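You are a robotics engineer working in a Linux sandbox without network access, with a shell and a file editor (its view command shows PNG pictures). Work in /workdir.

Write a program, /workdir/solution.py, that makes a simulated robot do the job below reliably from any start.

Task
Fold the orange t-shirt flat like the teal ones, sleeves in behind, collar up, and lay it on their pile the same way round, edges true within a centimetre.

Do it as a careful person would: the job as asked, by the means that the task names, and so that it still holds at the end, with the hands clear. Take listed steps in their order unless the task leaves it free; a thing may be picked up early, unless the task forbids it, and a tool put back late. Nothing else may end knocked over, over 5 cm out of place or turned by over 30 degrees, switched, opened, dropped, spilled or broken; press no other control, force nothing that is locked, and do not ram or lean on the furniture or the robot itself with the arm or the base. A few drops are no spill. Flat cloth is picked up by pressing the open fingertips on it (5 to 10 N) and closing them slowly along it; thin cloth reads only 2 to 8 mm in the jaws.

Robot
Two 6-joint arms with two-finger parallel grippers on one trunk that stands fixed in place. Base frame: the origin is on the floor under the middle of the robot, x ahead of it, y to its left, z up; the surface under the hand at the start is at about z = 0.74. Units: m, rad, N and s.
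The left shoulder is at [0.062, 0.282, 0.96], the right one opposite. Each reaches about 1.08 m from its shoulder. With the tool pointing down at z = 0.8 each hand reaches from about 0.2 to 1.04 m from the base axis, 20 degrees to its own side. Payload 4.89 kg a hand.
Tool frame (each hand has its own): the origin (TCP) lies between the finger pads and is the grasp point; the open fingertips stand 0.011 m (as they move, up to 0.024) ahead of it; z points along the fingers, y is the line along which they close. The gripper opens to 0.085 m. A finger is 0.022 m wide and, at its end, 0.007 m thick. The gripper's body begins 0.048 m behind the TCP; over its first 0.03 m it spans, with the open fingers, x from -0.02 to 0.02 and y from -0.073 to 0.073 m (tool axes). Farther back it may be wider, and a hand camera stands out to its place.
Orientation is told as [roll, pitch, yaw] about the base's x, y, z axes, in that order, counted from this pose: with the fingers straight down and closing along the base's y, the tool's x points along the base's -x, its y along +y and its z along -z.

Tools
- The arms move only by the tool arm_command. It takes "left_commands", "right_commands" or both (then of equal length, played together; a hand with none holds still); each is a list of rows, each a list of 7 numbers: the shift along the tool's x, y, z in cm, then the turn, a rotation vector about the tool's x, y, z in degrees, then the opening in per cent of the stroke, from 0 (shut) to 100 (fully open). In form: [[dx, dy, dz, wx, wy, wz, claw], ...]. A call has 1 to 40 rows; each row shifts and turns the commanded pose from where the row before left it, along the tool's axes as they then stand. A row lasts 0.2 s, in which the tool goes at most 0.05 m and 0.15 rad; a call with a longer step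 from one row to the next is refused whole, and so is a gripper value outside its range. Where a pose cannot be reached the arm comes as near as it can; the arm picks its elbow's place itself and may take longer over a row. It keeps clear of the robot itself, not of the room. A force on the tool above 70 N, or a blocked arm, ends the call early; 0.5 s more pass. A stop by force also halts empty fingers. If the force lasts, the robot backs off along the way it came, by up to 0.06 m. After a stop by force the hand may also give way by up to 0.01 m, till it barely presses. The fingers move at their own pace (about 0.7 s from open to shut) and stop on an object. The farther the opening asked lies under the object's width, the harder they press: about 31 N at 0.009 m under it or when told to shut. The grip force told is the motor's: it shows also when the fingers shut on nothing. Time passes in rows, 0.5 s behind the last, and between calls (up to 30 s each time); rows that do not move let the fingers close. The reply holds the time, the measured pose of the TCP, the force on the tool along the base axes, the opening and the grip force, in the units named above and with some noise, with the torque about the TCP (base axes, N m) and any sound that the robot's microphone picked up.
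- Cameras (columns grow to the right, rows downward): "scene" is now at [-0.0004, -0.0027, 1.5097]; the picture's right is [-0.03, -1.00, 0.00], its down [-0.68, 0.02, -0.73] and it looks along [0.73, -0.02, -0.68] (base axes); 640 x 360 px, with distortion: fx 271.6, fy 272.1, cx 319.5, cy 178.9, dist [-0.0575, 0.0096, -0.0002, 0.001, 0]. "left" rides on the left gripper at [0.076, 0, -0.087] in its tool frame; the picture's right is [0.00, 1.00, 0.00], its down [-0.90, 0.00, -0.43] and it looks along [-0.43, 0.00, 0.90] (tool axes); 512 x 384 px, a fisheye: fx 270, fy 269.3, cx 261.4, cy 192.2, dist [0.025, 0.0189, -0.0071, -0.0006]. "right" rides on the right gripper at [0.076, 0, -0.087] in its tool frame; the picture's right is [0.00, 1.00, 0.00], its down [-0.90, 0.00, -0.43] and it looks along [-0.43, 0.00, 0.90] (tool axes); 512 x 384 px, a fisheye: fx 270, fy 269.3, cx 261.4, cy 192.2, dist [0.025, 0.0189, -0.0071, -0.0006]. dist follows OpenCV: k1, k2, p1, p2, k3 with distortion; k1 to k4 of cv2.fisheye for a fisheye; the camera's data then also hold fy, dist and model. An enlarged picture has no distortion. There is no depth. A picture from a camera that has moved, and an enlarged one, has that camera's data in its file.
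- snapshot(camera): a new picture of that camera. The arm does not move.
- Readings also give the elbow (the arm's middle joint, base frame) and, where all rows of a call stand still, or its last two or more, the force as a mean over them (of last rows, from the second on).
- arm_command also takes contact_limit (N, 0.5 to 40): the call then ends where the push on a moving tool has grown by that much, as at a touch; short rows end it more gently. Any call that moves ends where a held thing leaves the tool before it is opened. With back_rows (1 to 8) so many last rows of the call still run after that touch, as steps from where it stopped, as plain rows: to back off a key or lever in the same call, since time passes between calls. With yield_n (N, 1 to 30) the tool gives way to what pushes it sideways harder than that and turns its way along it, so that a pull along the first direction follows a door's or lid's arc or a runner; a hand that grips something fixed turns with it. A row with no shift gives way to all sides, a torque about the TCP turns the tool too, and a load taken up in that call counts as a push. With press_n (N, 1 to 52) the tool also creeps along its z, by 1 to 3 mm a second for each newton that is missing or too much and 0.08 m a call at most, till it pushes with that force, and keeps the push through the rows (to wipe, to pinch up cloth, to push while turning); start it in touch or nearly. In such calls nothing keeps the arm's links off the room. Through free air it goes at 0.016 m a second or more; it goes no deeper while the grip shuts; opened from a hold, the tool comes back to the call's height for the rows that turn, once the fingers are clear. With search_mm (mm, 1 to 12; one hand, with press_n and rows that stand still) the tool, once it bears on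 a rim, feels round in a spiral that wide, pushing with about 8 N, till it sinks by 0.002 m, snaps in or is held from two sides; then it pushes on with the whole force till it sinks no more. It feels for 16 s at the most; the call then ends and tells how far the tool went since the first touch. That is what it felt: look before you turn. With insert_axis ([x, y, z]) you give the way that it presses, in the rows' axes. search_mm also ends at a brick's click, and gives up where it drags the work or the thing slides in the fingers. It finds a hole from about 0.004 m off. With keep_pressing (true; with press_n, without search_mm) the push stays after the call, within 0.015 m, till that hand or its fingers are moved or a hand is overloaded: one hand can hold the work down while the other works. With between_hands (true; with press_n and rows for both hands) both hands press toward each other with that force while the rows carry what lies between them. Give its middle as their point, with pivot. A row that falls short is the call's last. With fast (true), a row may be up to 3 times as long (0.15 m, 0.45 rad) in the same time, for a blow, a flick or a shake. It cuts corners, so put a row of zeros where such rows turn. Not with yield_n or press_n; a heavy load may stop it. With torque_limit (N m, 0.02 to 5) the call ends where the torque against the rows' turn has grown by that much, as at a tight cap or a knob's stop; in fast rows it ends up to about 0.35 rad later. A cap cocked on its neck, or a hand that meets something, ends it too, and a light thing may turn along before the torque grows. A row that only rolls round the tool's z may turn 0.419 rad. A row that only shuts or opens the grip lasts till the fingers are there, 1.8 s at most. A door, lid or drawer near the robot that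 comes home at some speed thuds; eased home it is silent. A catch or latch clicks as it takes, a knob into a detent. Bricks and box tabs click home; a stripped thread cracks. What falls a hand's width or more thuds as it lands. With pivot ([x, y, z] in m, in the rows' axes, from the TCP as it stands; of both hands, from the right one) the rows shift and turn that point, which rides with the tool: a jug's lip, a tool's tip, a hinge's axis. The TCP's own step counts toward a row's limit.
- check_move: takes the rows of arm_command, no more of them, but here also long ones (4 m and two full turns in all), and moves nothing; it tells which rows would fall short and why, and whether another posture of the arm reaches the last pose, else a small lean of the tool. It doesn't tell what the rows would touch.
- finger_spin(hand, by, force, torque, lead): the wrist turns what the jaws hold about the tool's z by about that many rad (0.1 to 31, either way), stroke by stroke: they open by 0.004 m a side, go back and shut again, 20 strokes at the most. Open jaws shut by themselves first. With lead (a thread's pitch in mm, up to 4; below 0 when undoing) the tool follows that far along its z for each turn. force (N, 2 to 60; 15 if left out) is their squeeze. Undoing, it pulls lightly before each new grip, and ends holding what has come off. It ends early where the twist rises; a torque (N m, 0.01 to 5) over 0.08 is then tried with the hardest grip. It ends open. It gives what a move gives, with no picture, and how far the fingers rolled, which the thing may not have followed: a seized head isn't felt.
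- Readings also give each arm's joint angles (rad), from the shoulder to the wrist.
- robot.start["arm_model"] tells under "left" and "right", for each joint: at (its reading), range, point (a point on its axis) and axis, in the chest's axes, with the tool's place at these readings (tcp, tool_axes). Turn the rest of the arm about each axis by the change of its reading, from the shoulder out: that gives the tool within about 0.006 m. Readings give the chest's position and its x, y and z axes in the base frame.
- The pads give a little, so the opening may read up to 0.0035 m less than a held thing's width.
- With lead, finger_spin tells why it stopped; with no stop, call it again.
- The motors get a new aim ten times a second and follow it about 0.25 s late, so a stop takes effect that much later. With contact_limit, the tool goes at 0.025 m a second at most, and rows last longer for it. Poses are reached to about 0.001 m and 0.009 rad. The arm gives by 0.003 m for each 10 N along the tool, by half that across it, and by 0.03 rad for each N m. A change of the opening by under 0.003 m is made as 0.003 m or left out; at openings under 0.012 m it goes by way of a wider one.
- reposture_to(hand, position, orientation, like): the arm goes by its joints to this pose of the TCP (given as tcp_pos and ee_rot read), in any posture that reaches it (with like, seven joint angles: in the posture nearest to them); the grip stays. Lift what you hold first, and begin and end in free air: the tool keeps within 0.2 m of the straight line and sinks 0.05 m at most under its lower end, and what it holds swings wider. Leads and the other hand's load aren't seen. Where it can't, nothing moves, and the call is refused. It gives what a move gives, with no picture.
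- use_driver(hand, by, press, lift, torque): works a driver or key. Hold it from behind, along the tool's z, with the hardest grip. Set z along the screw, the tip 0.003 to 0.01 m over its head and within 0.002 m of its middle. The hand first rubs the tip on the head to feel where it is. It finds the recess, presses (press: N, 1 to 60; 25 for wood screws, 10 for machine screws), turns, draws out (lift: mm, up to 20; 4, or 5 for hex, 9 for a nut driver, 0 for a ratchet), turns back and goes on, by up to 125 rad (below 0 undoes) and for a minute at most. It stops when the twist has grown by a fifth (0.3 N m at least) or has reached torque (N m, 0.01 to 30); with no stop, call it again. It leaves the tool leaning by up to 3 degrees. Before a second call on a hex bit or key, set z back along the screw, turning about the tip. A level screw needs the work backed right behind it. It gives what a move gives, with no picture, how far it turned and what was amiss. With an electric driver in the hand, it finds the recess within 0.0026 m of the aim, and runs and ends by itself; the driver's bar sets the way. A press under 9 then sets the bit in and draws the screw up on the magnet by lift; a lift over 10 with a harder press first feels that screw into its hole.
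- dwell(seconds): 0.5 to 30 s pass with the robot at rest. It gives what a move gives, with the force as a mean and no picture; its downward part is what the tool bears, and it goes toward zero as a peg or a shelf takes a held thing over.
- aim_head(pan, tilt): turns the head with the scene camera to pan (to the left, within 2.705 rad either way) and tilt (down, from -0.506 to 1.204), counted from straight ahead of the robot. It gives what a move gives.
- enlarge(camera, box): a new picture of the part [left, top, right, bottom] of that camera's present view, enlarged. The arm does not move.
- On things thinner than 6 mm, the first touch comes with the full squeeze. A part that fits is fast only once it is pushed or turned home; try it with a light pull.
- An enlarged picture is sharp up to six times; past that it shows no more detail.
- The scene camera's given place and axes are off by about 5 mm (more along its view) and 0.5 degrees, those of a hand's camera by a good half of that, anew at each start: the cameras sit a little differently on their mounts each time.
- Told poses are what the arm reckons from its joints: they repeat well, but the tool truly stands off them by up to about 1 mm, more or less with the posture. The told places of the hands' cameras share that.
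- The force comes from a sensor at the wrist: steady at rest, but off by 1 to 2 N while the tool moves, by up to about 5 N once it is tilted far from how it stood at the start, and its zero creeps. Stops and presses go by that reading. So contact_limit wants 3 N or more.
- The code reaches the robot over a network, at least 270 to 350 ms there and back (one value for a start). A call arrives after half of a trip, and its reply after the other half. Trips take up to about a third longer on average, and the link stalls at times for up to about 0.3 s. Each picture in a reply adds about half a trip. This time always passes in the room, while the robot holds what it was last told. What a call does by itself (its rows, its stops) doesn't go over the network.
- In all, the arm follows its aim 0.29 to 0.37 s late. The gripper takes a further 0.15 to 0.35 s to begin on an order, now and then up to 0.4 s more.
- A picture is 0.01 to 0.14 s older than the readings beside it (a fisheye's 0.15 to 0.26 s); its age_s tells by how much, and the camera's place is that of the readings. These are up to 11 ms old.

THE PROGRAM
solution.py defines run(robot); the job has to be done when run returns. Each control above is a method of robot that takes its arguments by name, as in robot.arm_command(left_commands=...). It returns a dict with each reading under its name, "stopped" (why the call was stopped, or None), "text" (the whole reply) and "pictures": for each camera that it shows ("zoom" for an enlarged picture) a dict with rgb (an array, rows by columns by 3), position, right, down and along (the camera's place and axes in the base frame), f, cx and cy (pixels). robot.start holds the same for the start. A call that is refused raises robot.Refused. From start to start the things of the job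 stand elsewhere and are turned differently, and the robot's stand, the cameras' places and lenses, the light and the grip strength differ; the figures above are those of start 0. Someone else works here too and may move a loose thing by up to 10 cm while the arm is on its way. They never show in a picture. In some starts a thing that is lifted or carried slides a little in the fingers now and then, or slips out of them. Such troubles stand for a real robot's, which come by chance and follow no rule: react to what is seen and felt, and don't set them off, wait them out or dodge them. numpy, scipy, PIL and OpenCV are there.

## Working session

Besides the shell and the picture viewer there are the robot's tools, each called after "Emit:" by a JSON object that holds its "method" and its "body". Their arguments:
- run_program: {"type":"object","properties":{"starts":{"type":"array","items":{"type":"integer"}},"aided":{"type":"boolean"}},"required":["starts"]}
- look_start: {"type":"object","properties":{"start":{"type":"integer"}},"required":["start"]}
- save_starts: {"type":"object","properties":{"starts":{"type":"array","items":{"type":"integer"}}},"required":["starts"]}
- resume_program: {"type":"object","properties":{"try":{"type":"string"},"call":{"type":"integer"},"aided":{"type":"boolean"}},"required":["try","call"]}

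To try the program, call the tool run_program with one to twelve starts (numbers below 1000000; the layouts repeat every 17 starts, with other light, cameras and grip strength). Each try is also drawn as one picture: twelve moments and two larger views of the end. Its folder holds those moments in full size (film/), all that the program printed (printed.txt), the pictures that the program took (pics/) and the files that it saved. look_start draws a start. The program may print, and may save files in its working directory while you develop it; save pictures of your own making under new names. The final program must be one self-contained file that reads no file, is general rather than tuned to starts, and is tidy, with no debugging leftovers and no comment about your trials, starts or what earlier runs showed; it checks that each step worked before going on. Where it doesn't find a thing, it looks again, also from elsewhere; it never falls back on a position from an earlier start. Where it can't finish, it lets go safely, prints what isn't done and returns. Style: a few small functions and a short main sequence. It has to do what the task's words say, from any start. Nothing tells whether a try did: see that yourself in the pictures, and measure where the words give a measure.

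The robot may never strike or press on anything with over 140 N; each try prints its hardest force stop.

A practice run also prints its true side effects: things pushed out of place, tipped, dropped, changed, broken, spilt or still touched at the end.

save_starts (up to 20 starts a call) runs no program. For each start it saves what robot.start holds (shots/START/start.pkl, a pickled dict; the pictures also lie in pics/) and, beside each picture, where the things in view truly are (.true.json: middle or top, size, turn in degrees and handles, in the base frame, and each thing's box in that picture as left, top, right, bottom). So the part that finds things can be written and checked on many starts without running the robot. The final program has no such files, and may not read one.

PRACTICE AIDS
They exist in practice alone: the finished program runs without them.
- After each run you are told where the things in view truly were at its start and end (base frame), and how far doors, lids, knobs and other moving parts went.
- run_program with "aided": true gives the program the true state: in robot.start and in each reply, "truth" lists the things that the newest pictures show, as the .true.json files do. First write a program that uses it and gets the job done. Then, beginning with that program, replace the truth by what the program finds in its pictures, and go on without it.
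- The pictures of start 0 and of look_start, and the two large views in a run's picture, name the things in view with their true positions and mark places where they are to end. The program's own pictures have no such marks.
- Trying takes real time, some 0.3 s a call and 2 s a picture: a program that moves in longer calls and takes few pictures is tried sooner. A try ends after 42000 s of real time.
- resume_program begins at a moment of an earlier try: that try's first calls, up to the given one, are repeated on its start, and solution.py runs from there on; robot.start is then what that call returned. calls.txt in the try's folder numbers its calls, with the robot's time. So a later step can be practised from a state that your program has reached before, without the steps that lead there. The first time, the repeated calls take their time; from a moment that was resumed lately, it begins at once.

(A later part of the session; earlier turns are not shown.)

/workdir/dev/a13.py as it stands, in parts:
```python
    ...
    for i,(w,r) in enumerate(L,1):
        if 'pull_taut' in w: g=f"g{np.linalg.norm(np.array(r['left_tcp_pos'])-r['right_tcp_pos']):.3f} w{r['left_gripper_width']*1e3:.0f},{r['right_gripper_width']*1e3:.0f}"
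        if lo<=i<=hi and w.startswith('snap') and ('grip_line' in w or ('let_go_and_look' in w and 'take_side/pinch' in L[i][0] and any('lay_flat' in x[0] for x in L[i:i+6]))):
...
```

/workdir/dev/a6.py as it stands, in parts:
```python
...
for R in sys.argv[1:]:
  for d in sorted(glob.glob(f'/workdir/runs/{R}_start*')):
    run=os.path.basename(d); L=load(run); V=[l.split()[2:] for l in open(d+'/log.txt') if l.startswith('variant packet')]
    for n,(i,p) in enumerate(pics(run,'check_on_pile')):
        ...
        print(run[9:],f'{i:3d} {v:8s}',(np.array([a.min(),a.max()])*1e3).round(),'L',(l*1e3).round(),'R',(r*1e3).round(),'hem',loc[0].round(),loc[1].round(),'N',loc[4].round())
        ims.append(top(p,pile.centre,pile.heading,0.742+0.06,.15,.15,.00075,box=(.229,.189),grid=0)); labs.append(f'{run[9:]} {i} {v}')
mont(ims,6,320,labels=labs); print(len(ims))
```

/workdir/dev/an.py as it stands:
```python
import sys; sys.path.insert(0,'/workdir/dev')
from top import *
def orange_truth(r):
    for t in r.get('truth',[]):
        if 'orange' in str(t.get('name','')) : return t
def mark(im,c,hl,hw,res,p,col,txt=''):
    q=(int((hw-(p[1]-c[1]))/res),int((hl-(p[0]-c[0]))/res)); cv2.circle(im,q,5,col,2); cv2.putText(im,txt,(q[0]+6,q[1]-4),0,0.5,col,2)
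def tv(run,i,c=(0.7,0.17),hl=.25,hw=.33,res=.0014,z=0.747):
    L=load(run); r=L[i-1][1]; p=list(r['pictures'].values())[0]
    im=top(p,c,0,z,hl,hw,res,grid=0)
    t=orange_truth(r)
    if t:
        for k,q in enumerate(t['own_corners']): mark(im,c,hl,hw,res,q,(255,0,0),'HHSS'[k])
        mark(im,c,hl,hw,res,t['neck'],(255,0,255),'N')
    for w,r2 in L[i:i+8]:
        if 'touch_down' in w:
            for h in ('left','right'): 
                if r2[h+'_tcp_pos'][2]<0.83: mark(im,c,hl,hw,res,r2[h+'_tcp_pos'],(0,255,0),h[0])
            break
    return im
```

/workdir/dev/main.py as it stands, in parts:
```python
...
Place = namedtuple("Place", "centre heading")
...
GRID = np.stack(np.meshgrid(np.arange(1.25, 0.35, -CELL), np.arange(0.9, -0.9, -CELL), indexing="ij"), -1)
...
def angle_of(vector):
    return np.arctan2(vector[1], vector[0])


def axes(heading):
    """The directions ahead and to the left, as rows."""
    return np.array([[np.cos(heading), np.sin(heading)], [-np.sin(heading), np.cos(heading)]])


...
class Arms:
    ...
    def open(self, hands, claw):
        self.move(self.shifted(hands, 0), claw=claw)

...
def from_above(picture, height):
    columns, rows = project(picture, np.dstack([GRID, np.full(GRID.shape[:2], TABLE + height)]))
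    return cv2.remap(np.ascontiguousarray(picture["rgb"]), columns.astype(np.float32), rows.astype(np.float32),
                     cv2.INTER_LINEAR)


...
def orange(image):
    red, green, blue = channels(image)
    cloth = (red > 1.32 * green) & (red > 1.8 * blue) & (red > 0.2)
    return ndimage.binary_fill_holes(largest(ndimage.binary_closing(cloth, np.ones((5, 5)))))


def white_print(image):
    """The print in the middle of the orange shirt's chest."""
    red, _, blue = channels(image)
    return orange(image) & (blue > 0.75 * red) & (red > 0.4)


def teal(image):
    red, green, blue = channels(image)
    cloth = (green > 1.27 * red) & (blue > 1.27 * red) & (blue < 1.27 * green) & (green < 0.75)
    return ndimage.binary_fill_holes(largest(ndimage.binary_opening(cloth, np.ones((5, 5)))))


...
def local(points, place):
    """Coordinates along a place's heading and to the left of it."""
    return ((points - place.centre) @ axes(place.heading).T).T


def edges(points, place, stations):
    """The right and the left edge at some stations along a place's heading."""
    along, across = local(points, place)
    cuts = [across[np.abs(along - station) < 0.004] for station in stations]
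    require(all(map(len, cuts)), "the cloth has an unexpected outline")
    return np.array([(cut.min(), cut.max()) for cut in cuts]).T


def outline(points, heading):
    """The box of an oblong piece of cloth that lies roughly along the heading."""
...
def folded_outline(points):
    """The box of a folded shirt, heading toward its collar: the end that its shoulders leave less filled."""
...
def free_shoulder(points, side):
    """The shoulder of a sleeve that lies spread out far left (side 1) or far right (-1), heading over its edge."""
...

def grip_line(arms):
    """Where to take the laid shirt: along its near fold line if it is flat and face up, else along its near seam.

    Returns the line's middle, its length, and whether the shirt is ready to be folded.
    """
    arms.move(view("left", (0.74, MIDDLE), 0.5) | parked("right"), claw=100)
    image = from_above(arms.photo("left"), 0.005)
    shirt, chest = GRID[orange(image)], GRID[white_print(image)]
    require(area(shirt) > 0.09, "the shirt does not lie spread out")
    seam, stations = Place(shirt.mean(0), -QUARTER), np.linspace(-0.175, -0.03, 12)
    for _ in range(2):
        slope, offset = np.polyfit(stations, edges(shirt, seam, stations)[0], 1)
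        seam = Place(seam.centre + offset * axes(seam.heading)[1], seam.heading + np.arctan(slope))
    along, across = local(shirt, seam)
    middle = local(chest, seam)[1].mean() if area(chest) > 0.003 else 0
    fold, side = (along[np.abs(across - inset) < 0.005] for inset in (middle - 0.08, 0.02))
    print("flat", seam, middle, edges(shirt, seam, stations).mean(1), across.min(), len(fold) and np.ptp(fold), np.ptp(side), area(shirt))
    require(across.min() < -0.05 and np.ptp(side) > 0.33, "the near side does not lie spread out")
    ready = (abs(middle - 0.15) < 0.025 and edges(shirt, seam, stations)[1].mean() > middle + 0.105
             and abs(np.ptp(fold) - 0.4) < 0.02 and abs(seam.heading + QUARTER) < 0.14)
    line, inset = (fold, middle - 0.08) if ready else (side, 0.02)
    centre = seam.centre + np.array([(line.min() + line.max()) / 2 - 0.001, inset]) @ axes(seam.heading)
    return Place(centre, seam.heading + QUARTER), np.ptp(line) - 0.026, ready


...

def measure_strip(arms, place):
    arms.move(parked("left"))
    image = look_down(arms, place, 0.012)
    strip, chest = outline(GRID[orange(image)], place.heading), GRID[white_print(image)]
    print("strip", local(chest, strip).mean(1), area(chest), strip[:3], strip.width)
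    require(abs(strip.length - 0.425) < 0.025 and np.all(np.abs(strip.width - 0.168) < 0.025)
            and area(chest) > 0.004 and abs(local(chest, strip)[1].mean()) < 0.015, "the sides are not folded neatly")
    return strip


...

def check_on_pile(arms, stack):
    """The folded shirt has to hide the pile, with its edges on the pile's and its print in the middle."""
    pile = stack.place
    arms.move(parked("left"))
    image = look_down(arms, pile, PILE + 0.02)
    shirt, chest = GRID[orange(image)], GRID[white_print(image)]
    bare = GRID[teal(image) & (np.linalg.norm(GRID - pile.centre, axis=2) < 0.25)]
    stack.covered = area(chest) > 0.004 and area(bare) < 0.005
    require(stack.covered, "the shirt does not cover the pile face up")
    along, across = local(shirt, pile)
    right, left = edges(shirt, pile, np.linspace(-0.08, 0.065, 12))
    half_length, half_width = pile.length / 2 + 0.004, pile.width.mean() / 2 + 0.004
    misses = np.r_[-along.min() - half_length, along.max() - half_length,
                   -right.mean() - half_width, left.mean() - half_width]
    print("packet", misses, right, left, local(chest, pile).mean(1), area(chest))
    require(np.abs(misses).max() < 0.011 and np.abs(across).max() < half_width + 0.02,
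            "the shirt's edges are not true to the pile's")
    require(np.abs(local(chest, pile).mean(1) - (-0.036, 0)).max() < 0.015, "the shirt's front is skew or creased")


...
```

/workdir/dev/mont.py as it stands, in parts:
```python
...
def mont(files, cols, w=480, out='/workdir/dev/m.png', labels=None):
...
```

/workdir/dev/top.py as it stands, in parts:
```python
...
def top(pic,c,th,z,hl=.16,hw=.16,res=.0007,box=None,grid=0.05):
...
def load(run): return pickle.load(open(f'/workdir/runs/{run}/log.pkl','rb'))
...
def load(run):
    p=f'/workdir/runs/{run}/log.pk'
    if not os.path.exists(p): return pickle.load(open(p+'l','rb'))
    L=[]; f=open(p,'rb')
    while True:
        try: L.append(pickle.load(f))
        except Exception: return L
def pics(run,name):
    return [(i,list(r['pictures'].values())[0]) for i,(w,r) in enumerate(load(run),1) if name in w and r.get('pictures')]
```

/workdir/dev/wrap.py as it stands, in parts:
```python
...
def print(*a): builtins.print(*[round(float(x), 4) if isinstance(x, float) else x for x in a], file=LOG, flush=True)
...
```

View /workdir/dev/m.png

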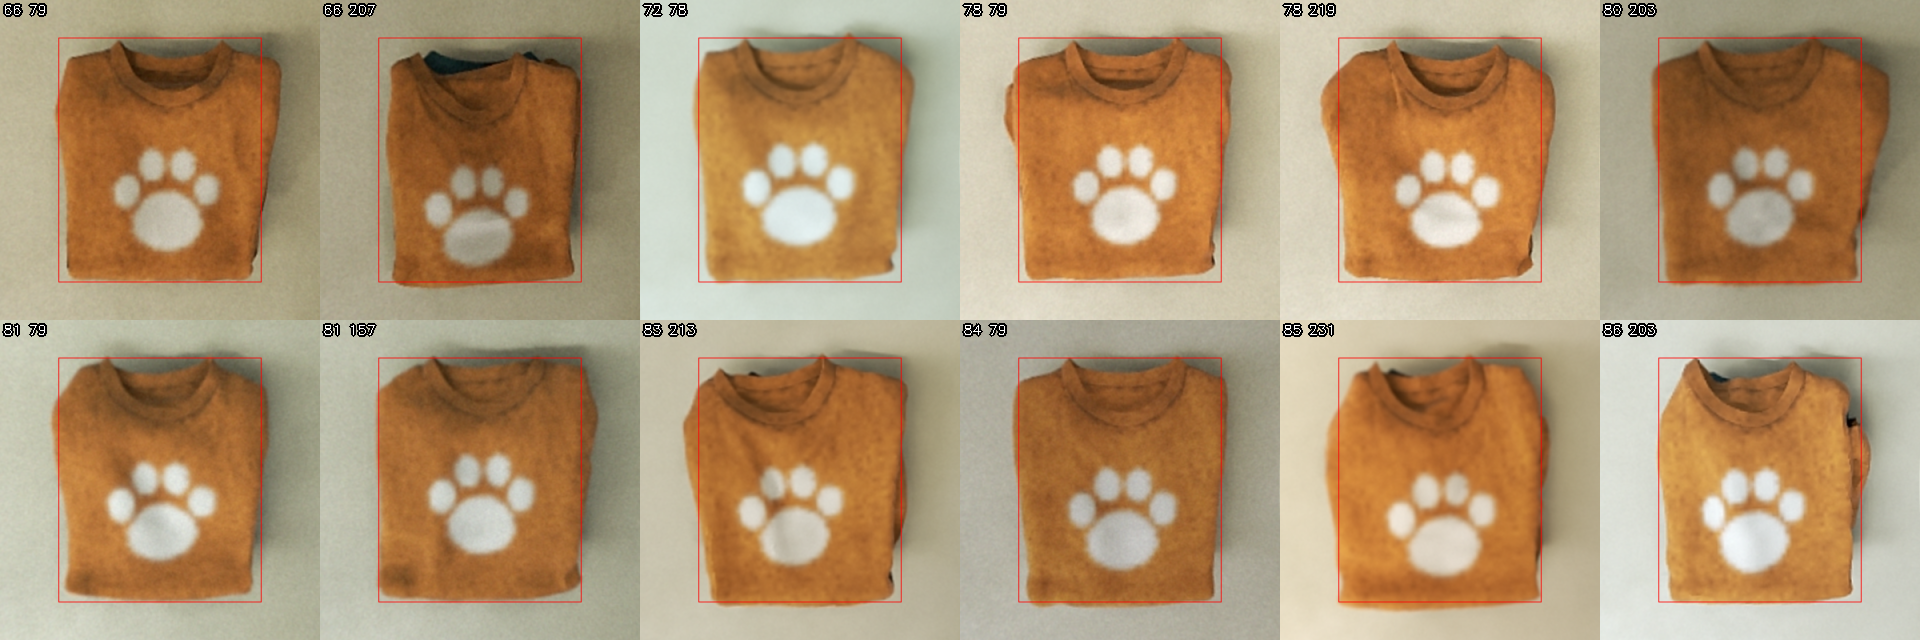

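```bash
cd /workdir; cat > dev/a14.py <<'E'
import sys,glob,re; sys.path.insert(0,'/workdir/dev')
from an import *
import main as S
ims=[];labs=[];D=[]
for R in sys.argv[1:]:
  for d in sorted(glob.glob(f'/workdir/runs/{R}_start*')):
    run=os.path.basename(d); L=load(run); V=[l.split()[2:] for l in open(d+'/log.txt') if l.startswith('variant packet')]
    for n,(i,p) in enumerate(pics(run,'check_on_pile')):
        j,q=[x for x in pics(run,'locate') if x[0]<i][-1]
        k,sp=[x for x in pics(run,'measure_strip') if x[0]<i][-1]
        pile=S.folded_outline(S.GRID[S.teal(S.from_above(q,0.032))])
        im=S.from_above(p,0.06); sh=S.GRID[S.orange(im)]; ch=S.GRID[S.white_print(im)]
        r,l=S.edges(sh,pile,np.array([-0.09,-0.03,0.03,0.07]))
        im2=S.from_above(sp,0.012); s2=S.GRID[S.orange(im2)]; st=S.outline(s2,-np.pi/4); c2=S.local(S.GRID[S.white_print(im2)],st).mean(1)
        r2,l2=S.edges(s2,st,np.r_[-0.19,-0.1,st.length/2-0.112+np.array([-0.09,-0.03,0.03,0.07])])
        t=orange_truth(L[k-2][1]); N2=S.local(np.array([t['neck'][:2]]),st)[1,0]
        t=orange_truth(L[i-1][1]); N=S.local(np.array([t['neck'][:2]]),pile)[1,0]
        nl=len([x for x in pics(run,'grip_line') if k-35<x[0]<k])
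        v=' '.join(V[n]) if V else ''
        f=lambda a:' '.join(f'{x*1e3:4.0f}' for x in np.atleast_1d(a))
        print(run[1:3],run[9:],f'{i:3d} {v:7s} n{nl} sL',f(l2),' sR',f(r2),' sN',f(N2),f(c2[1]),'| L',f(l),' R',f(r),' N',f(N),f(S.local(ch,pile)[1].mean()))
        D.append(np.r_[l2,r2,N2,c2[1],l,r,N]*1e3)
        if R==sys.argv[-1]:
            ims.append(top(sp,st.centre+0.09*S.axes(st.heading)[0],st.heading,0.742+0.012,.15,.15,.001,grid=0)); labs.append(f'{run[9:]} {k} strip')
            ims.append(top(p,pile.centre,pile.heading,0.742+0.06,.15,.15,.001,box=(.229,.189),grid=0)); labs.append(f'{run[9:]} {i} {v}')
D=np.array(D); np.save('/tmp/D.npy',D); print(D.mean(0).round()); print(D.std(0).round())
mont(ims,6,300,labels=labs); print(len(ims))
E
python3 dev/a14.py 024 025
```

```text
24 67  79 0.125 1 n1 sL   78   85   86   83   82   68  sR  -82  -85  -81  -81  -80  -81  sN    7   -2 | L   82   88   95   89  R  -88  -96  -99  -87  N   10   -2
24 67 215 0.1 1   n3 sL   78   82   83   84   81   75  sR  -82  -82  -81  -80  -81  -82  sN   10   -1 | L   84   87   91   95  R  -82  -93 -103 -109  N    7   -6
24 68  79 0.1 0   n1 sL   82   90   88   86   85   84  sR  -87  -87  -86  -86  -86  -87  sN   -0   -2 | L   83   94   99   96  R  -88  -91  -98  -98  N   -2   -5
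24 69  99 0.125 0 n3 sL   83   90   91   91   88   77  sR  -89  -88  -89  -88  -88  -84  sN   14    4 | L   86   90  103   93  R  -92  -97 -101  -95  N   16    2
24 70  79 0.1 1   n1 sL   70   85   88   87   82   68  sR  -83  -83  -83  -83  -84  -80  sN   11    3 | L   83   90   96   87  R  -85  -92 -104 -107  N    9    2
24 70 157 0.125 1 n2 sL   74   87   92   92   87   75  sR  -82  -85  -87  -88  -89  -88  sN    4    5 | L   90   93  103   97  R  -90 -101 -103  -93  N   -2   -3
24 71  78 0.125 1 n1 sL   76   82   84   83   82   80  sR  -81  -82  -83  -84  -83  -82  sN   19    6 | L   84   89   93   96  R  -88  -91  -99  -96  N   24   11
24 73  79 0.125 0 n1 sL   69   86   88   83   81   77  sR  -82  -84  -84  -84  -82  -80  sN   -6   -1 | L   89   90  101  101  R  -85  -90  -93  -93  N    0    0
24 73 162 0.1 0   n1 sL   75   87   90   89   87   83  sR  -85  -86  -90  -88  -88  -86  sN   -2    2 | L   91   87   92   90  R  -93 -103 -112 -112  N   -5   -0
24 74  79 0.1 1   n1 sL   73   86   85   85   82   81  sR  -81  -85  -84  -85  -84  -83  sN    7   -3 | L   83   85   98   96  R  -89  -95 -100  -98  N   10   -4
24 74 157 0.125 1 n2 sL   74   82   83   82   77   72  sR  -80  -80  -79  -79  -80  -80  sN    4   -1 | L   83   81   90   94  R  -83  -91  -98 -100  N   -5   -7
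24 75 148 0.125 1 n2 sL   81   83   85   84   79   72  sR  -83  -84  -83  -81  -81  -78  sN    6    2 | L   83   89   99   96  R  -87  -91  -91  -90  N   13   -1
24 76  79 0.1 0   n1 sL   75   82   85   83   82   83  sR  -80  -82  -81  -82  -84  -84  sN    6    5 | L   86   86   92   96  R  -88  -92 -100 -100  N    4    3
24 76 157 0.125 0 n2 sL   84   83   85   82   80   74  sR  -85  -85  -80  -80  -81  -83  sN    8   13 | L   83   83   89   93  R  -91  -99 -111 -107  N    7   10
24 77  79 0.125 0 n1 sL   77   85   87   86   82   79  sR  -83  -84  -83  -84  -85  -85  sN   11   -0 | L   82   86   92   89  R  -90 -100 -107 -105  N    4   -7
24 77 157 0.1 0   n2 sL   81   85   88   88   87   78  sR  -84  -86  -85  -87  -87  -87  sN    4   -4 | L   86   87   91   88  R  -86  -91 -101  -96  N    1   -7
25 66  79         n1 sL   84   86   86   87   86   84  sR  -88  -88  -83  -84  -86  -87  sN  -12   -5 | L   85   86   94   92  R  -89  -98 -108 -110  N  -14   -7
25 66 207         n2 sL   81   87   82   81   78   75  sR  -86  -84  -80  -80  -80  -78  sN    9    8 | L   77   80   86   82  R  -85  -86  -92  -92  N   13    4
25 72  78         n1 sL   77   83   87   82   82   80  sR  -83  -83  -82  -83  -84  -86  sN   -1    1 | L   85   87   94   94  R  -83  -91 -100 -104  N    7    2
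25 78  79         n1 sL   75   86   84   82   82   82  sR  -86  -82  -81  -83  -83  -85  sN   -2   -4 | L   88   91  105  103  R  -86  -93 -101 -103  N   -4   -5
25 78 219         n2 sL   82   86   85   87   85   75  sR  -83  -85  -82  -83  -82  -83  sN   -1   -4 | L   88   90  106  106  R  -84  -94 -104 -104  N   -2   -7
25 80 203         n1 sL   75   86   86   83   82   82  sR  -87  -84  -81  -83  -84  -85  sN    1    1 | L   85   90   99   99  R  -89 -100 -117 -119  N    1    0
25 81  79         n1 sL   77   86   85   84   81   77  sR  -84  -85  -82  -83  -83  -83  sN    2   -2 | L   86   86   96   98  R  -84  -90 -100  -98  N    5   -1
25 81 157         n2 sL   82   85   91   88   82   80  sR  -85  -87  -87  -86  -85  -84  sN   -6   -1 | L   92   90   94   94  R  -92  -96 -104 -108  N   -4   -2
25 83 213         n2 sL   80   81   81   80   77   76  sR  -81  -81  -79  -78  -79  -81  sN   24    7 | L   84   94  105  101  R  -84  -98  -93  -97  N   27    8
25 84  79         n1 sL   70   81   86   85   84   83  sR  -80  -81  -81  -84  -87  -88  sN   -6   -2 | L   85   89   98   98  R  -85  -91  -98 -100  N   -0   -2
25 85 231         n2 sL   81   88   91   91   87   75  sR  -83  -89  -87  -87  -86  -86  sN   14   -3 | L   90   99  103   91  R  -88  -95 -101  -91  N   25   -2
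25 86 203         n1 sL   63   82   84   84   79   69  sR  -80  -82  -80  -81  -81  -77  sN   16    6 | L   82   85   92   87  R  -82  -89 -100  -81  N   20    7
[  77.   85.   86.   85.   82.   77.  -83.  -84.  -83.  -83.  -84.  -83.
    5.    1.   85.   88.   96.   94.  -87.  -94. -101. -100.    6.]
[ 5.  2.  3.  3.  3.  5.  2.  2.  3.  3.  3.  3.  8.  4.  3.  4.  5.  5.
  3.  4.  6.  8. 10.]
24
```

View /workdir/dev/m.png

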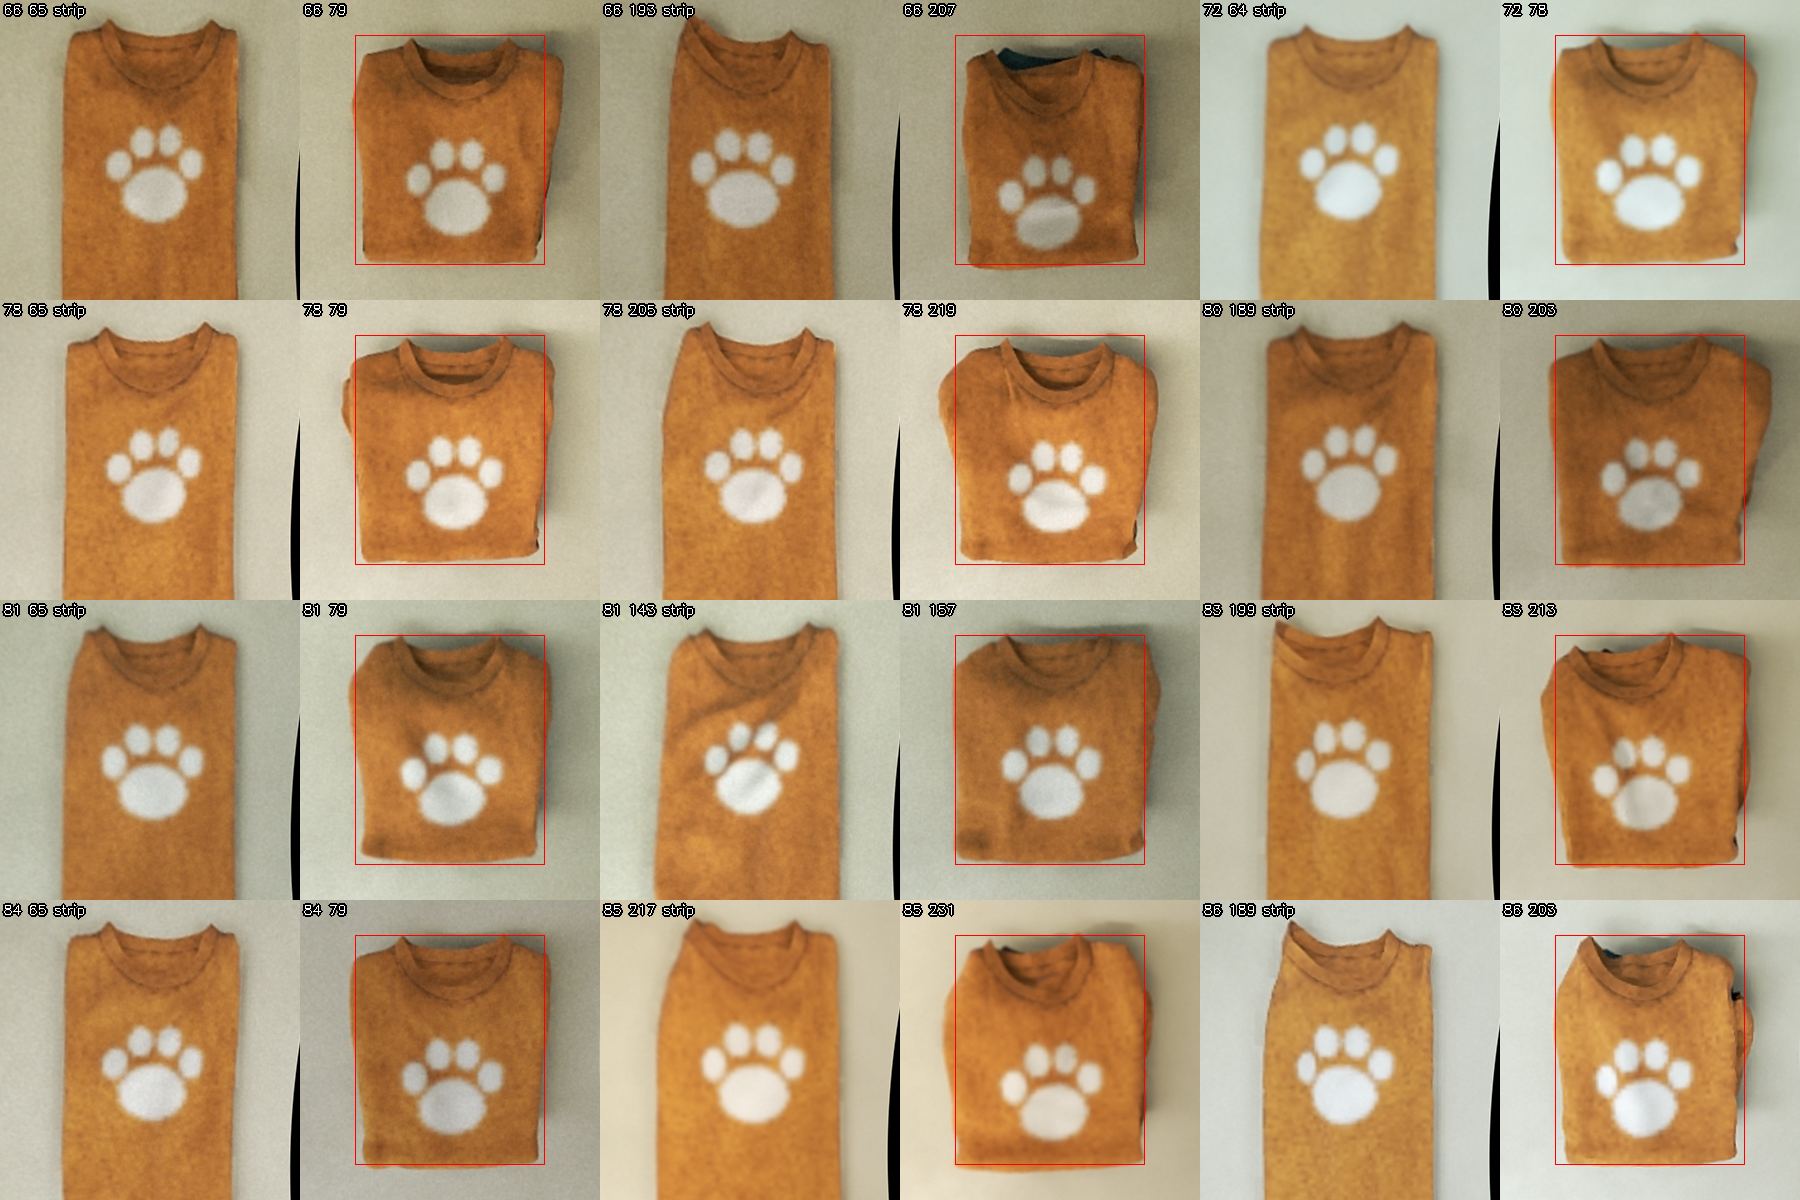

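```bash
cd /workdir; for d in runs/00[3-9]* runs/01* runs/02[01]*; do [ -f $d/log.txt ] && echo $d $(grep -o ' w[0-9]* t=[0-9.]*[0-9]' $d/log.txt | sed -n '1p;$p' | tr '\n' ' '); done | head -40; sed -n 55,80p runs/025_start66/calls.txt | cut -c1-110; grep '^\[' runs/025_start66/log.txt | sed -n 62,80p | cut -c1-260
```

```text
runs/004_start0
runs/004_start1
runs/004_start10
runs/004_start11
runs/004_start12
runs/004_start15
runs/004_start2
runs/004_start3
runs/004_start5
runs/004_start6
runs/004_start7
runs/004_start8
runs/005_start12
runs/006_start12
runs/007_start12
runs/008_start12
runs/009_start12
runs/010_start12
runs/011_start12
runs/012_start12
runs/013_start12
runs/014_start12
runs/015_start12
runs/016_start12
runs/017_start12
runs/018_start12
runs/019_start0
runs/019_start1
runs/019_start10
runs/019_start11
runs/019_start12
runs/019_start16
runs/019_start2
runs/019_start7
runs/020_start17 w6 t=3.0 w9495 t=219.9
runs/020_start18 w6 t=2.5 w9300 t=222.3
runs/020_start19 w6 t=2.7 w5372 t=99.8
runs/020_start21 w7 t=2.7 w9216 t=219.9
runs/020_start22 w6 t=2.9 w4902 t=99.8
runs/020_start24 w8 t=2.6 w9676 t=222.8
55 155.5 s arm_command
56 163.9 s arm_command
57 166.7 s arm_command
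58 168.6 s arm_command
59 171.0 s arm_command
60 176.3 s arm_command
61 177.9 s arm_command
62 180.0 s arm_command
63 182.4 s arm_command
64 185.8 s arm_command
65 186.2 s snapshot
66 189.2 s arm_command
67 189.6 s snapshot
68 194.3 s arm_command
69 197.1 s arm_command
70 198.7 s arm_command
71 206.9 s arm_command
72 210.3 s arm_command
73 213.7 s arm_command
74 217.1 s arm_command
75 218.8 s arm_command
76 220.9 s arm_command
77 224.6 s arm_command
78 226.9 s arm_command
79 227.3 s snapshot
80 229.5 s arm_command
[62] arm_ fold_and_stack/fold_sides w4790 t=180.0 l:[0.4572, 0.2257, 0.8819][0.499, -0.002, -0.789] F[-1.6, -0.2, -2.3] 16.8 r:[0.7417, -0.0575, 0.882][0.496, -0.004, -0.78] F[-0.6, 0.7, 1.1] 17.1 
[63] arm_ fold_and_stack/measure_strip w4797 t=182.4 l:[0.3799, 0.3986, 1.0058][0.002, -0.002, 0.007] F[-0.3, -0.1, -1.4] 16.8 
[64] arm_ measure_strip/look_down w4807 t=185.8 r:[0.6858, 0.1746, 1.0496][-0.013, -0.143, 0.78] F[0.1, 0.2, 0.4] 84.9 
[65] snap measure_strip/look_down w4810 t=None 
[66] arm_ locate/look_down w4818 t=189.2 r:[0.6846, -0.2011, 1.0446][0.004, 0.115, 1.567] F[0.7, 0.8, 0.4] 84.9 
[67] snap locate/look_down w4820 t=None 
[68] arm_ fold_and_stack/fold_onto_pile w4833 t=194.3 l:[0.7788, 0.2777, 0.9232][-0.002, -0.283, -2.365] F[0.3, -1.5, 0.1] 50.7 r:[0.5993, 0.101, 0.9244][0.0, -0.279, 0.786] F[0.0, -0.3, 0.5] 50.7 
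[69] arm_ fold_onto_pile/pinch w4875 t=197.1 l:[0.7349, 0.2334, 0.774][0.004, -0.277, -2.363] F[0.9, -1.0, -0.2] 50.7 r:[0.6465, 0.1463, 0.7752][0.0, -0.283, 0.777] F[0.0, 0.1, 1.7] 50.7 
[70] arm_ pinch/touch_down w4927 t=198.7 l:[0.7351, 0.2334, 0.7671][0.004, -0.277, -2.363] F[0.8, -1.1, 2.5] 50.7 r:[0.6468, 0.1462, 0.7676][0.0, -0.281, 0.777] F[0.7, -1.1, 2.4] 50.7 stopped in row 4 (left hand): the force on the tool changed by as much as wa
[71] arm_ fold_onto_pile/pinch w5331 t=206.9 l:[0.7359, 0.2328, 0.7697][0.002, -0.276, -2.363] F[0.4, -0.4, 8.9] 6.9 r:[0.648, 0.1478, 0.7697][0.003, -0.285, 0.777] F[0.2, -0.6, 9.3] 7.5 
[72] arm_ fold_and_stack/fold_onto_pile w5474 t=210.3 l:[0.8443, 0.1249, 1.0499][0.185, -0.262, -2.409] F[0.8, -0.7, -1.5] 6.3 r:[0.7551, 0.0341, 1.0489][-0.152, -0.272, 0.822] F[0.0, 0.3, 0.8] 7.2 
[73] arm_ fold_and_stack/fold_onto_pile w5621 t=213.7 l:[0.7973, -0.1861, 1.0508][0.455, -0.248, -1.681] F[0.1, -1.4, -1.6] 6.3 r:[0.7991, -0.3136, 1.051][-0.454, -0.256, 1.696] F[0.8, -0.6, 0.3] 7.2 
[74] arm_ fold_and_stack/fold_onto_pile w5775 t=217.1 l:[0.5744, -0.1886, 0.8173][0.668, -0.222, -1.733] F[-0.1, -1.7, -2.3] 6.3 r:[0.5754, -0.3172, 0.8175][-0.668, -0.222, 1.759] F[1.0, -1.0, 0.8] 7.2 
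[75] arm_ fold_onto_pile/open w5853 t=218.8 l:[0.5742, -0.1884, 0.8171][0.668, -0.222, -1.733] F[-0.8, -1.4, -2.7] 18.3 r:[0.5755, -0.3172, 0.8172][-0.666, -0.224, 1.759] F[1.1, -0.7, 0.8] 19.2 
[76] arm_ fold_and_stack/fold_onto_pile w5905 t=220.9 l:[0.5083, -0.1458, 0.9192][0.668, -0.222, -1.735] F[-0.1, -2.4, -3.4] 18.3 r:[0.5103, -0.3589, 0.9193][-0.67, -0.224, 1.759] F[0.6, -1.0, 1.6] 19.2 
[77] arm_ check_on_pile/check_on_pile w5917 t=224.6 l:[0.3794, 0.3999, 1.0039][-0.007, -0.003, 0.0] F[0.1, -0.7, 0.1] 18.3 
[78] arm_ check_on_pile/look_down w5924 t=226.9 r:[0.6832, -0.2007, 1.046][-0.002, 0.124, 1.564] F[0.1, 0.8, -0.7] 85.2 
[79] snap check_on_pile/look_down w5927 t=None 
[80] arm_ let_go/open w5932 t=229.5 r:[0.683, -0.201, 1.0462][-0.004, 0.12, 1.564] F[0.2, 0.5, -0.2] 51.3 
```

```bash
cd /workdir; for d in runs/00[1-9]_start12 runs/01[0-8]_start12 runs/00[1-3]*; do [ -d $d ] && echo $d $(stat -c '%w' $d | cut -c6-19) $(stat -c '%y' $d/calls.txt | cut -c12-19) $(sed -n '1p;$p' $d/calls.txt | cut -c1-30 | tr '\n' '|') $(grep -o '^\[[0-9]*\].\{0,60\}' $d/log.txt 2>/dev/null | sed -n '1p;$p' | cut -c1-50 | tr '\n' '|'); done; for r in 024 025; do for d in runs/${r}_*; do echo -n "$(grep -o ' w[0-9]* t=[0-9.]*[0-9]' $d/log.txt | tail -1);"; done; echo; done
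```

```text
runs/004_start12 12-29 01:23:55 00:00:00 1 2.6 s arm_command|31 79.7 s enlarge| [1] go9 wall 3.9 t=2.6 stop=None l:[0.45, 0.5995,|[31] zoom scene wall 1746.5 t=None stop=None |
runs/005_start12 12-29 01:23:59 00:00:00 1 2.6 s arm_command|42 108.7 s enlarge| [1] zoom scene wall 6.2 t=None stop=None |[16] zoom scene wall 568.9 t=None stop=None |
runs/006_start12 12-29 01:24:01 00:00:00 1 2.6 s arm_command|42 108.6 s enlarge| [1] zoom scene wall 6.1 t=None stop=None |[16] zoom scene wall 428.4 t=None stop=None |
runs/007_start12 12-29 01:24:01 00:00:00 1 2.6 s arm_command|54 142.0 s enlarge| [1] zoom scene wall 1.0 t=None stop=None |[13] zoom scene wall 333.6 t=None stop=None |
runs/008_start12 12-29 01:24:03 00:00:00 1 2.6 s arm_command|73 188.1 s enlarge| [1] go19 wall 9.7 t=113.1 stop=None l:[0.8474, 0.|[32] zoom scene wall 1176.1 t=None stop=None |
runs/009_start12 12-29 01:24:05 00:00:00 1 2.6 s arm_command|42 112.4 s enlarge| [1] go9 wall 42.8 t=99.5 stop=None l:[0.9952, 0.2|[7] zoom scene wall 153.4 t=None stop=None |
runs/010_start12 12-29 01:24:05 00:00:00 1 2.6 s arm_command|48 117.0 s enlarge| [1] go8 wall 35.5 t=98.7 stop=None l:[0.9764, 0.2|[13] zoom scene wall 212.8 t=None stop=None |
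runs/011_start12 12-29 01:24:05 00:00:00 1 2.6 s arm_command|43 114.3 s enlarge| [1] go1 wall 24.8 t=74.7 stop=None l:[0.4989, 0.3|[17] zoom scene wall 530.4 t=None stop=None |
runs/012_start12 12-29 01:24:07 00:00:00 1 2.6 s arm_command|57 149.3 s enlarge| [1] go17 wall 9.4 t=118.4 stop=None l:[0.7118, 0.|[15] zoom scene wall 456.8 t=None stop=None |
runs/013_start12 12-29 01:24:07 00:00:00 1 2.6 s arm_command|76 192.3 s enlarge| [1] snap scene wall 1.4 t=None stop=None |[20] zoom scene wall 424.7 t=None stop=None |
runs/014_start12 12-29 01:24:10 00:00:00 1 2.6 s arm_command|73 188.4 s enlarge| [1] snap scene wall 1.1 t=None stop=None |[17] zoom scene wall 367.9 t=None stop=None |
runs/015_start12 12-29 01:24:10 00:00:00 1 2.6 s arm_command|84 219.8 s enlarge| [1] go20 wall 10.2 t=153.9 stop=None l:[0.7356, 0|[28] zoom scene wall 948.4 t=None stop=None |
runs/016_start12 12-29 01:42:48 00:00:00 1 2.6 s arm_command|83 217.4 s enlarge| [1] go13 wall 187.3 t=197.5 stop=None l:[0.4475, |[11] zoom scene wall 651.0 t=None stop=None |
runs/017_start12 12-29 03:24:40 00:00:00 1 2.6 s arm_command|83 219.3 s enlarge| [1] go12 wall 101.9 t=197.3 stop=None l:[0.4476, |[11] zoom scene wall 715.6 t=None stop=None |
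runs/018_start12 12-29 03:41:08 00:00:00 1 2.6 s arm_command|83 220.7 s enlarge| [1] go32 wall 420.5 t=201.3 stop=None l:[0.4476, |[11] zoom scene wall 899.2 t=None stop=None |
runs/002_start0 12-29 01:23:55 00:00:00 1 2.3 s arm_command|11 19.1 s enlarge|
runs/003_start0 12-29 01:23:55 00:00:00 1 2.5 s arm_command|12 28.5 s enlarge|
runs/003_start1 12-29 01:23:55 00:00:00 1 2.4 s arm_command|12 29.9 s enlarge|
runs/003_start10 12-29 01:23:55 00:00:00 1 2.8 s arm_command|12 24.0 s enlarge|
runs/003_start3 12-29 01:23:55 00:00:00 1 2.6 s arm_command|12 24.0 s enlarge|
 w11108 t=478.5; w15216 t=671.8; w12183 t=466.4; w11406 t=483.9; w11595 t=490.4; w12507 t=504.8; w12327 t=468.8; w13005 t=532.8; w12776 t=495.9; w12380 t=495.4; w12079 t=502.8; w12485 t=498.8;
 w19616 t=782.1; w13740 t=582.8; w16339 t=673.0; w19542 t=659.4; w16625 t=595.6; w12630 t=502.9; w21861 t=756.1; w17200 t=656.0; w14888 t=553.7; w20644 t=740.1; w18741 t=640.0; w21369 t=755.0;
```

```bash
cd /workdir; cat > dev/a15.py <<'E'
import sys,glob,re; sys.path.insert(0,'/workdir/dev')
from an import *
import main as S
D=[]
for R in sys.argv[1:]:
  for d in sorted(glob.glob(f'/workdir/runs/{R}_start*')):
    run=os.path.basename(d); L=load(run)
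    for k,sp in pics(run,'measure_strip'):
        j,fp=[x for x in pics(run,'grip_line') if x[0]<k][-1]
        im2=S.from_above(sp,0.012); s2=S.GRID[S.orange(im2)]
        try: st=S.outline(s2,-np.pi/4)
        except Exception: continue
        r2,l2=S.edges(s2,st,np.r_[-0.19,0,0.17])
        t=orange_truth(L[k-2][1]); N2=S.local(np.array([t['neck'][:2]]),st)[1,0]; hem=S.local(np.array(t['own_corners'])[:2,:2],st)[1]
        r=L[j+1][1]; a,b=np.array(r['left_tcp_pos'][:2]),np.array(r['right_tcp_pos'][:2]); line=S.Place((a+b)/2,S.angle_of(b-a))
        t=orange_truth(L[j-2][1]); N=S.local(np.array([t['neck'][:2]]),line)[1,0]; H=np.sort(S.local(np.array(t['own_corners'])[:2,:2],line)[1])
        im=S.from_above(fp,0.005); sh=S.GRID[S.orange(im)]; ch=S.GRID[S.white_print(im)]
        al,ac=S.local(sh,line); m=S.local(ch,line)[1].mean()
        tips=[]
        for s in (-1,1):
            sel=np.abs(ac-m-s*0.05)<0.04; top_=sel&(al>al[sel].max()-0.003); tips.append(ac[top_].mean())
        hc=ac[np.argmin(al+ac)]
        f=lambda a:' '.join(f'{x*1e3:4.0f}' for x in np.atleast_1d(a))
        print(run[1:3],run[9:],f'{k:3d} flat N',f(N),'tips',f(tips),f(np.mean(tips)),'print',f(m),'H',f(H),f(hc),'| strip N',f(N2),'N-R',f(N2-r2[2]),'L-N',f(l2[2]-N2),'w',f(l2-r2),'hem',f(np.sort(hem)))
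        D.append(np.r_[N,np.mean(tips),m,H,hc,N2,N2-r2[2],l2[2]-N2,l2-r2]*1e3)
D=np.array(D); np.set_printoptions(precision=2,suppress=True,linewidth=200); print(D.mean(0)); print(D.std(0)); print(np.corrcoef(D.T))
E
python3 dev/a15.py 024 025; grep -h 'spread/pull_taut\|spread_diagonally/pull_taut' runs/02[345]_*/log.txt | awk '$1=="[38]"||$1=="[39]"||$1=="[37]"||$1=="[40]"' | python3 -c "
import sys,re,numpy as np
g=[]
for l in sys.stdin:
    a=[eval(x) for x in re.findall(r'[lr]:(\[[^]]*\])',l)]; g.append(round(np.linalg.norm(np.array(a[0])-a[1]),3))
print(g)"
```

```text
24 67  65 flat N   88 tips   35  140   87 print   80 H  -62  221  -64 | strip N    7 N-R   88 L-N   59 w  160  167  147 hem  -22   36
24 67 201 flat N   95 tips   41  148   95 print   80 H  -79  183  -74 | strip N   10 N-R   92 L-N   65 w  160  165  157 hem  -19   33
24 68  65 flat N   88 tips   35  139   87 print   80 H  -67  210  -63 | strip N   -0 N-R   86 L-N   85 w  170  174  171 hem  -36   39
24 69  85 flat N  100 tips   49  153  101 print   80 H  -50  189  -54 | strip N   14 N-R   99 L-N   63 w  171  180  161 hem  -44   24
24 70  65 flat N   90 tips   35  137   86 print   80 H  -64  202  -62 | strip N   11 N-R   91 L-N   58 w  153  171  149 hem  -25   44
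24 70 143 flat N   95 tips   41  138   89 print   80 H  -15  226  -36 | strip N    4 N-R   92 L-N   74 w  156  177  166 hem  -11   -5
24 71  64 flat N   91 tips   38  142   90 print   82 H  -66  202  -66 | strip N   19 N-R  101 L-N   61 w  157  167  163 hem  -30   64
24 73  65 flat N   83 tips   34  133   83 print   80 H  -64  190  -57 | strip N   -6 N-R   74 L-N   83 w  151  174  157 hem  -39   23
24 73 148 flat N   91 tips   42  143   92 print   81 H  -65  218  -61 | strip N   -2 N-R   83 L-N   85 w  160  178  168 hem  -34   23
24 74  65 flat N   85 tips   38  140   89 print   81 H  -72  209  -64 | strip N    7 N-R   90 L-N   74 w  154  170  164 hem  -34   33
24 74 143 flat N   77 tips   29  133   81 print   81 H  -53  190  -54 | strip N    4 N-R   85 L-N   69 w  154  163  154 hem  -21   46
24 75 134 flat N   89 tips   33  138   86 print   82 H  -46  238  -55 | strip N    6 N-R   84 L-N   66 w  164  168  150 hem  -32   24
24 76  65 flat N   91 tips   38  138   88 print   80 H  -79  200  -75 | strip N    6 N-R   91 L-N   76 w  154  166  167 hem  -35   23
24 76 143 flat N   91 tips   35  138   87 print   80 H  -37  195  -48 | strip N    8 N-R   90 L-N   67 w  168  164  157 hem  -61    4
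24 77  65 flat N   90 tips   40  141   90 print   81 H  -62  203  -58 | strip N   11 N-R   96 L-N   68 w  160  170  164 hem  -28   36
24 77 143 flat N   85 tips   33  138   85 print   80 H  -66  174  -64 | strip N    4 N-R   91 L-N   76 w  166  174  167 hem  -20   30
25 66  65 flat N   79 tips   29  132   81 print   80 H  -69  196  -67 | strip N  -12 N-R   74 L-N   97 w  173  171  171 hem  -37   30
25 66 193 flat N   90 tips   40  144   92 print   79 H  -63  206  -65 | strip N    9 N-R   89 L-N   67 w  167  164  156 hem  -32   12
25 72  64 flat N   86 tips   31  111   71 print   80 H  -67  212  -68 | strip N   -1 N-R   84 L-N   81 w  160  170  166 hem  -29   37
25 78  65 flat N   91 tips   40  143   92 print   79 H  -79  212  -78 | strip N   -2 N-R   83 L-N   84 w  161  165  167 hem  -23   53
25 78 205 flat N   83 tips   30  136   83 print   80 H  -57  191  -62 | strip N   -1 N-R   82 L-N   77 w  164  167  158 hem  -26   23
25 80 189 flat N   90 tips   37  141   89 print   81 H  -70  194  -70 | strip N    1 N-R   86 L-N   81 w  161  167  167 hem  -32   43
25 81  65 flat N   86 tips   32  134   83 print   79 H  -68  215  -63 | strip N    2 N-R   85 L-N   73 w  161  167  158 hem  -26   42
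25 81 143 flat N   83 tips   30  132   81 print   79 H  -66  157  -74 | strip N   -6 N-R   79 L-N   85 w  167  180  164 hem  -37   70
25 83 199 flat N  107 tips   51  155  103 print   80 H  -51  180  -75 | strip N   24 N-R  105 L-N   54 w  161  160  158 hem  -34   40
25 84  65 flat N   84 tips   33  133   83 print   80 H  -67  202  -62 | strip N   -6 N-R   82 L-N   89 w  150  166  171 hem  -20   35
25 85 217 flat N   87 tips   38  141   90 print   81 H  -61  186  -64 | strip N   14 N-R  100 L-N   64 w  164  178  164 hem  -25   35
25 86 189 flat N   90 tips   35  137   86 print   81 H  -51  210  -59 | strip N   16 N-R   93 L-N   51 w  143  164  144 hem  -40   38
[ 88.79  87.5   80.28 -61.28 200.48 -62.9    5.02  88.43  72.56 160.37 169.52 160.99]
[ 5.9   6.12  0.8  13.19 16.54  8.8   8.18  7.36 11.1   6.75  5.37  7.26]
[[ 1.    0.82 -0.12  0.26  0.05 -0.04  0.68  0.72 -0.54  0.07 -0.09 -0.1 ]
 [ 0.82  1.   -0.07  0.11 -0.09 -0.08  0.64  0.66 -0.48  0.14 -0.04 -0.06]
 [-0.12 -0.07  1.    0.14  0.2   0.2   0.25  0.21 -0.2  -0.29 -0.07 -0.1 ]
 [ 0.26  0.11  0.14  1.    0.24  0.85  0.24  0.22 -0.33  0.01  0.13 -0.28]
 [ 0.05 -0.09  0.2   0.24  1.    0.37 -0.03 -0.09 -0.05 -0.23 -0.12 -0.17]
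 [-0.04 -0.08  0.2   0.85  0.37  1.    0.03  0.02 -0.15 -0.09  0.25 -0.2 ]
 [ 0.68  0.64  0.25  0.24 -0.03  0.03  1.    0.94 -0.92 -0.16 -0.27 -0.46]
 [ 0.72  0.66  0.21  0.22 -0.09  0.02  0.94  1.   -0.76 -0.05 -0.12 -0.15]
 [-0.54 -0.48 -0.2  -0.33 -0.05 -0.15 -0.92 -0.76  1.    0.24  0.32  0.76]
 [ 0.07  0.14 -0.29  0.01 -0.23 -0.09 -0.16 -0.05  0.24  1.    0.3   0.33]
 [-0.09 -0.04 -0.07  0.13 -0.12  0.25 -0.27 -0.12  0.32  0.3   1.    0.37]
 [-0.1  -0.06 -0.1  -0.28 -0.17 -0.2  -0.46 -0.15  0.76  0.33  0.37  1.  ]]
[np.float64(0.498), np.float64(0.392), np.float64(0.498), np.float64(0.464), np.float64(0.385), np.float64(0.456), np.float64(0.484), np.float64(0.498), np.float64(0.449), np.float64(0.33), np.float64(0.419), np.float64(0.481), np.float64(0.455), np.float64(0.485), np.float64(0.474), np.float64(0.451), np.float64(0.5), np.float64(0.467), np.float64(0.492), np.float64(0.462), np.float64(0.5), np.float64(0.496), np.float64(0.482), np.float64(0.479), np.float64(0.498), np.float64(0.208), np.float64(0.47), np.float64(0.491), np.float64(0.304), np.float64(0.485), np.float64(0.461), np.float64(0.283), np.float64(0.482), np.float64(0.235)]
```

```bash
cd /workdir; cat > dev/a16.py <<'E'
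import sys,glob,re,pickle; sys.path.insert(0,'/workdir/dev')
from an import *
import main as S
out=[]
for d in sorted(glob.glob('/workdir/runs/025_start*')):
    run=os.path.basename(d); L=load(run)
    for i,(w,r) in enumerate(L,1):
        if 'spread/pull_taut' in w: g=np.linalg.norm(np.array(r['left_tcp_pos'])-r['right_tcp_pos']); wd=(r['left_gripper_width'],r['right_gripper_width'])
        if w.startswith('snap') and 'let_go_and_look' in w:
            h,p=list(r['pictures'].items())[0]; im=S.from_above(p,0.005); t=orange_truth(L[i-2][1]) or orange_truth(r)
            out.append(dict(s=run[9:],i=i,hand=h,g=g,w=wd,pts=S.GRID[S.orange(im)].astype(np.float32),im=im[160:410,225:545].copy(),t=np.array(t['own_corners']+[t['neck']])[:,:2]))
pickle.dump(out,open('/tmp/spreads.pk','wb')); print(len(out))
E
python3 dev/a16.py; cat > dev/a17.py <<'E'
import sys,pickle; sys.path.insert(0,'/workdir/dev')
from an import *
import main as S
O=pickle.load(open('/tmp/spreads.pk','rb')); ims=[];labs=[]
px=lambda q:(int((0.9-q[1])/.002)-225,int((1.25-q[0])/.002)-160)
def corner(points,side,w=0.6):
    hull=cv2.approxPolyDP(cv2.convexHull(points.astype(np.float32)),0.02,True)[:,0]
    far=hull[hull[:,0]>min(0.62,hull[:,0].max()-0.001)]
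    return far[np.argmax(far@(1,w*side))]
for o in O[int(sys.argv[1]):int(sys.argv[2])]:
    im=o['im'].copy()
    for n,q in zip('HHSSN',o['t']): cv2.putText(im,n,(px(q)[0]-5,px(q)[1]+5),0,.55,(0,0,255),2)
    for side,col in((1,(0,255,255)),(-1,(0,255,0))): cv2.circle(im,px(corner(o['pts'],side)),7+2*side,col,2)
    for side in (1,-1):
        f=S.free_shoulder(o['pts'],side)
        if f: cv2.drawMarker(im,px(f.centre),(255,0,0) if side>0 else (255,0,255),0,14,2)
    ims.append(im); labs.append(f"{o['s']} {o['i']} {o['hand'][0]} g{o['g']:.3f}")
mont(ims,7,280,labels=labs)
E
python3 dev/a17.py 0 56
```

```text
104
```

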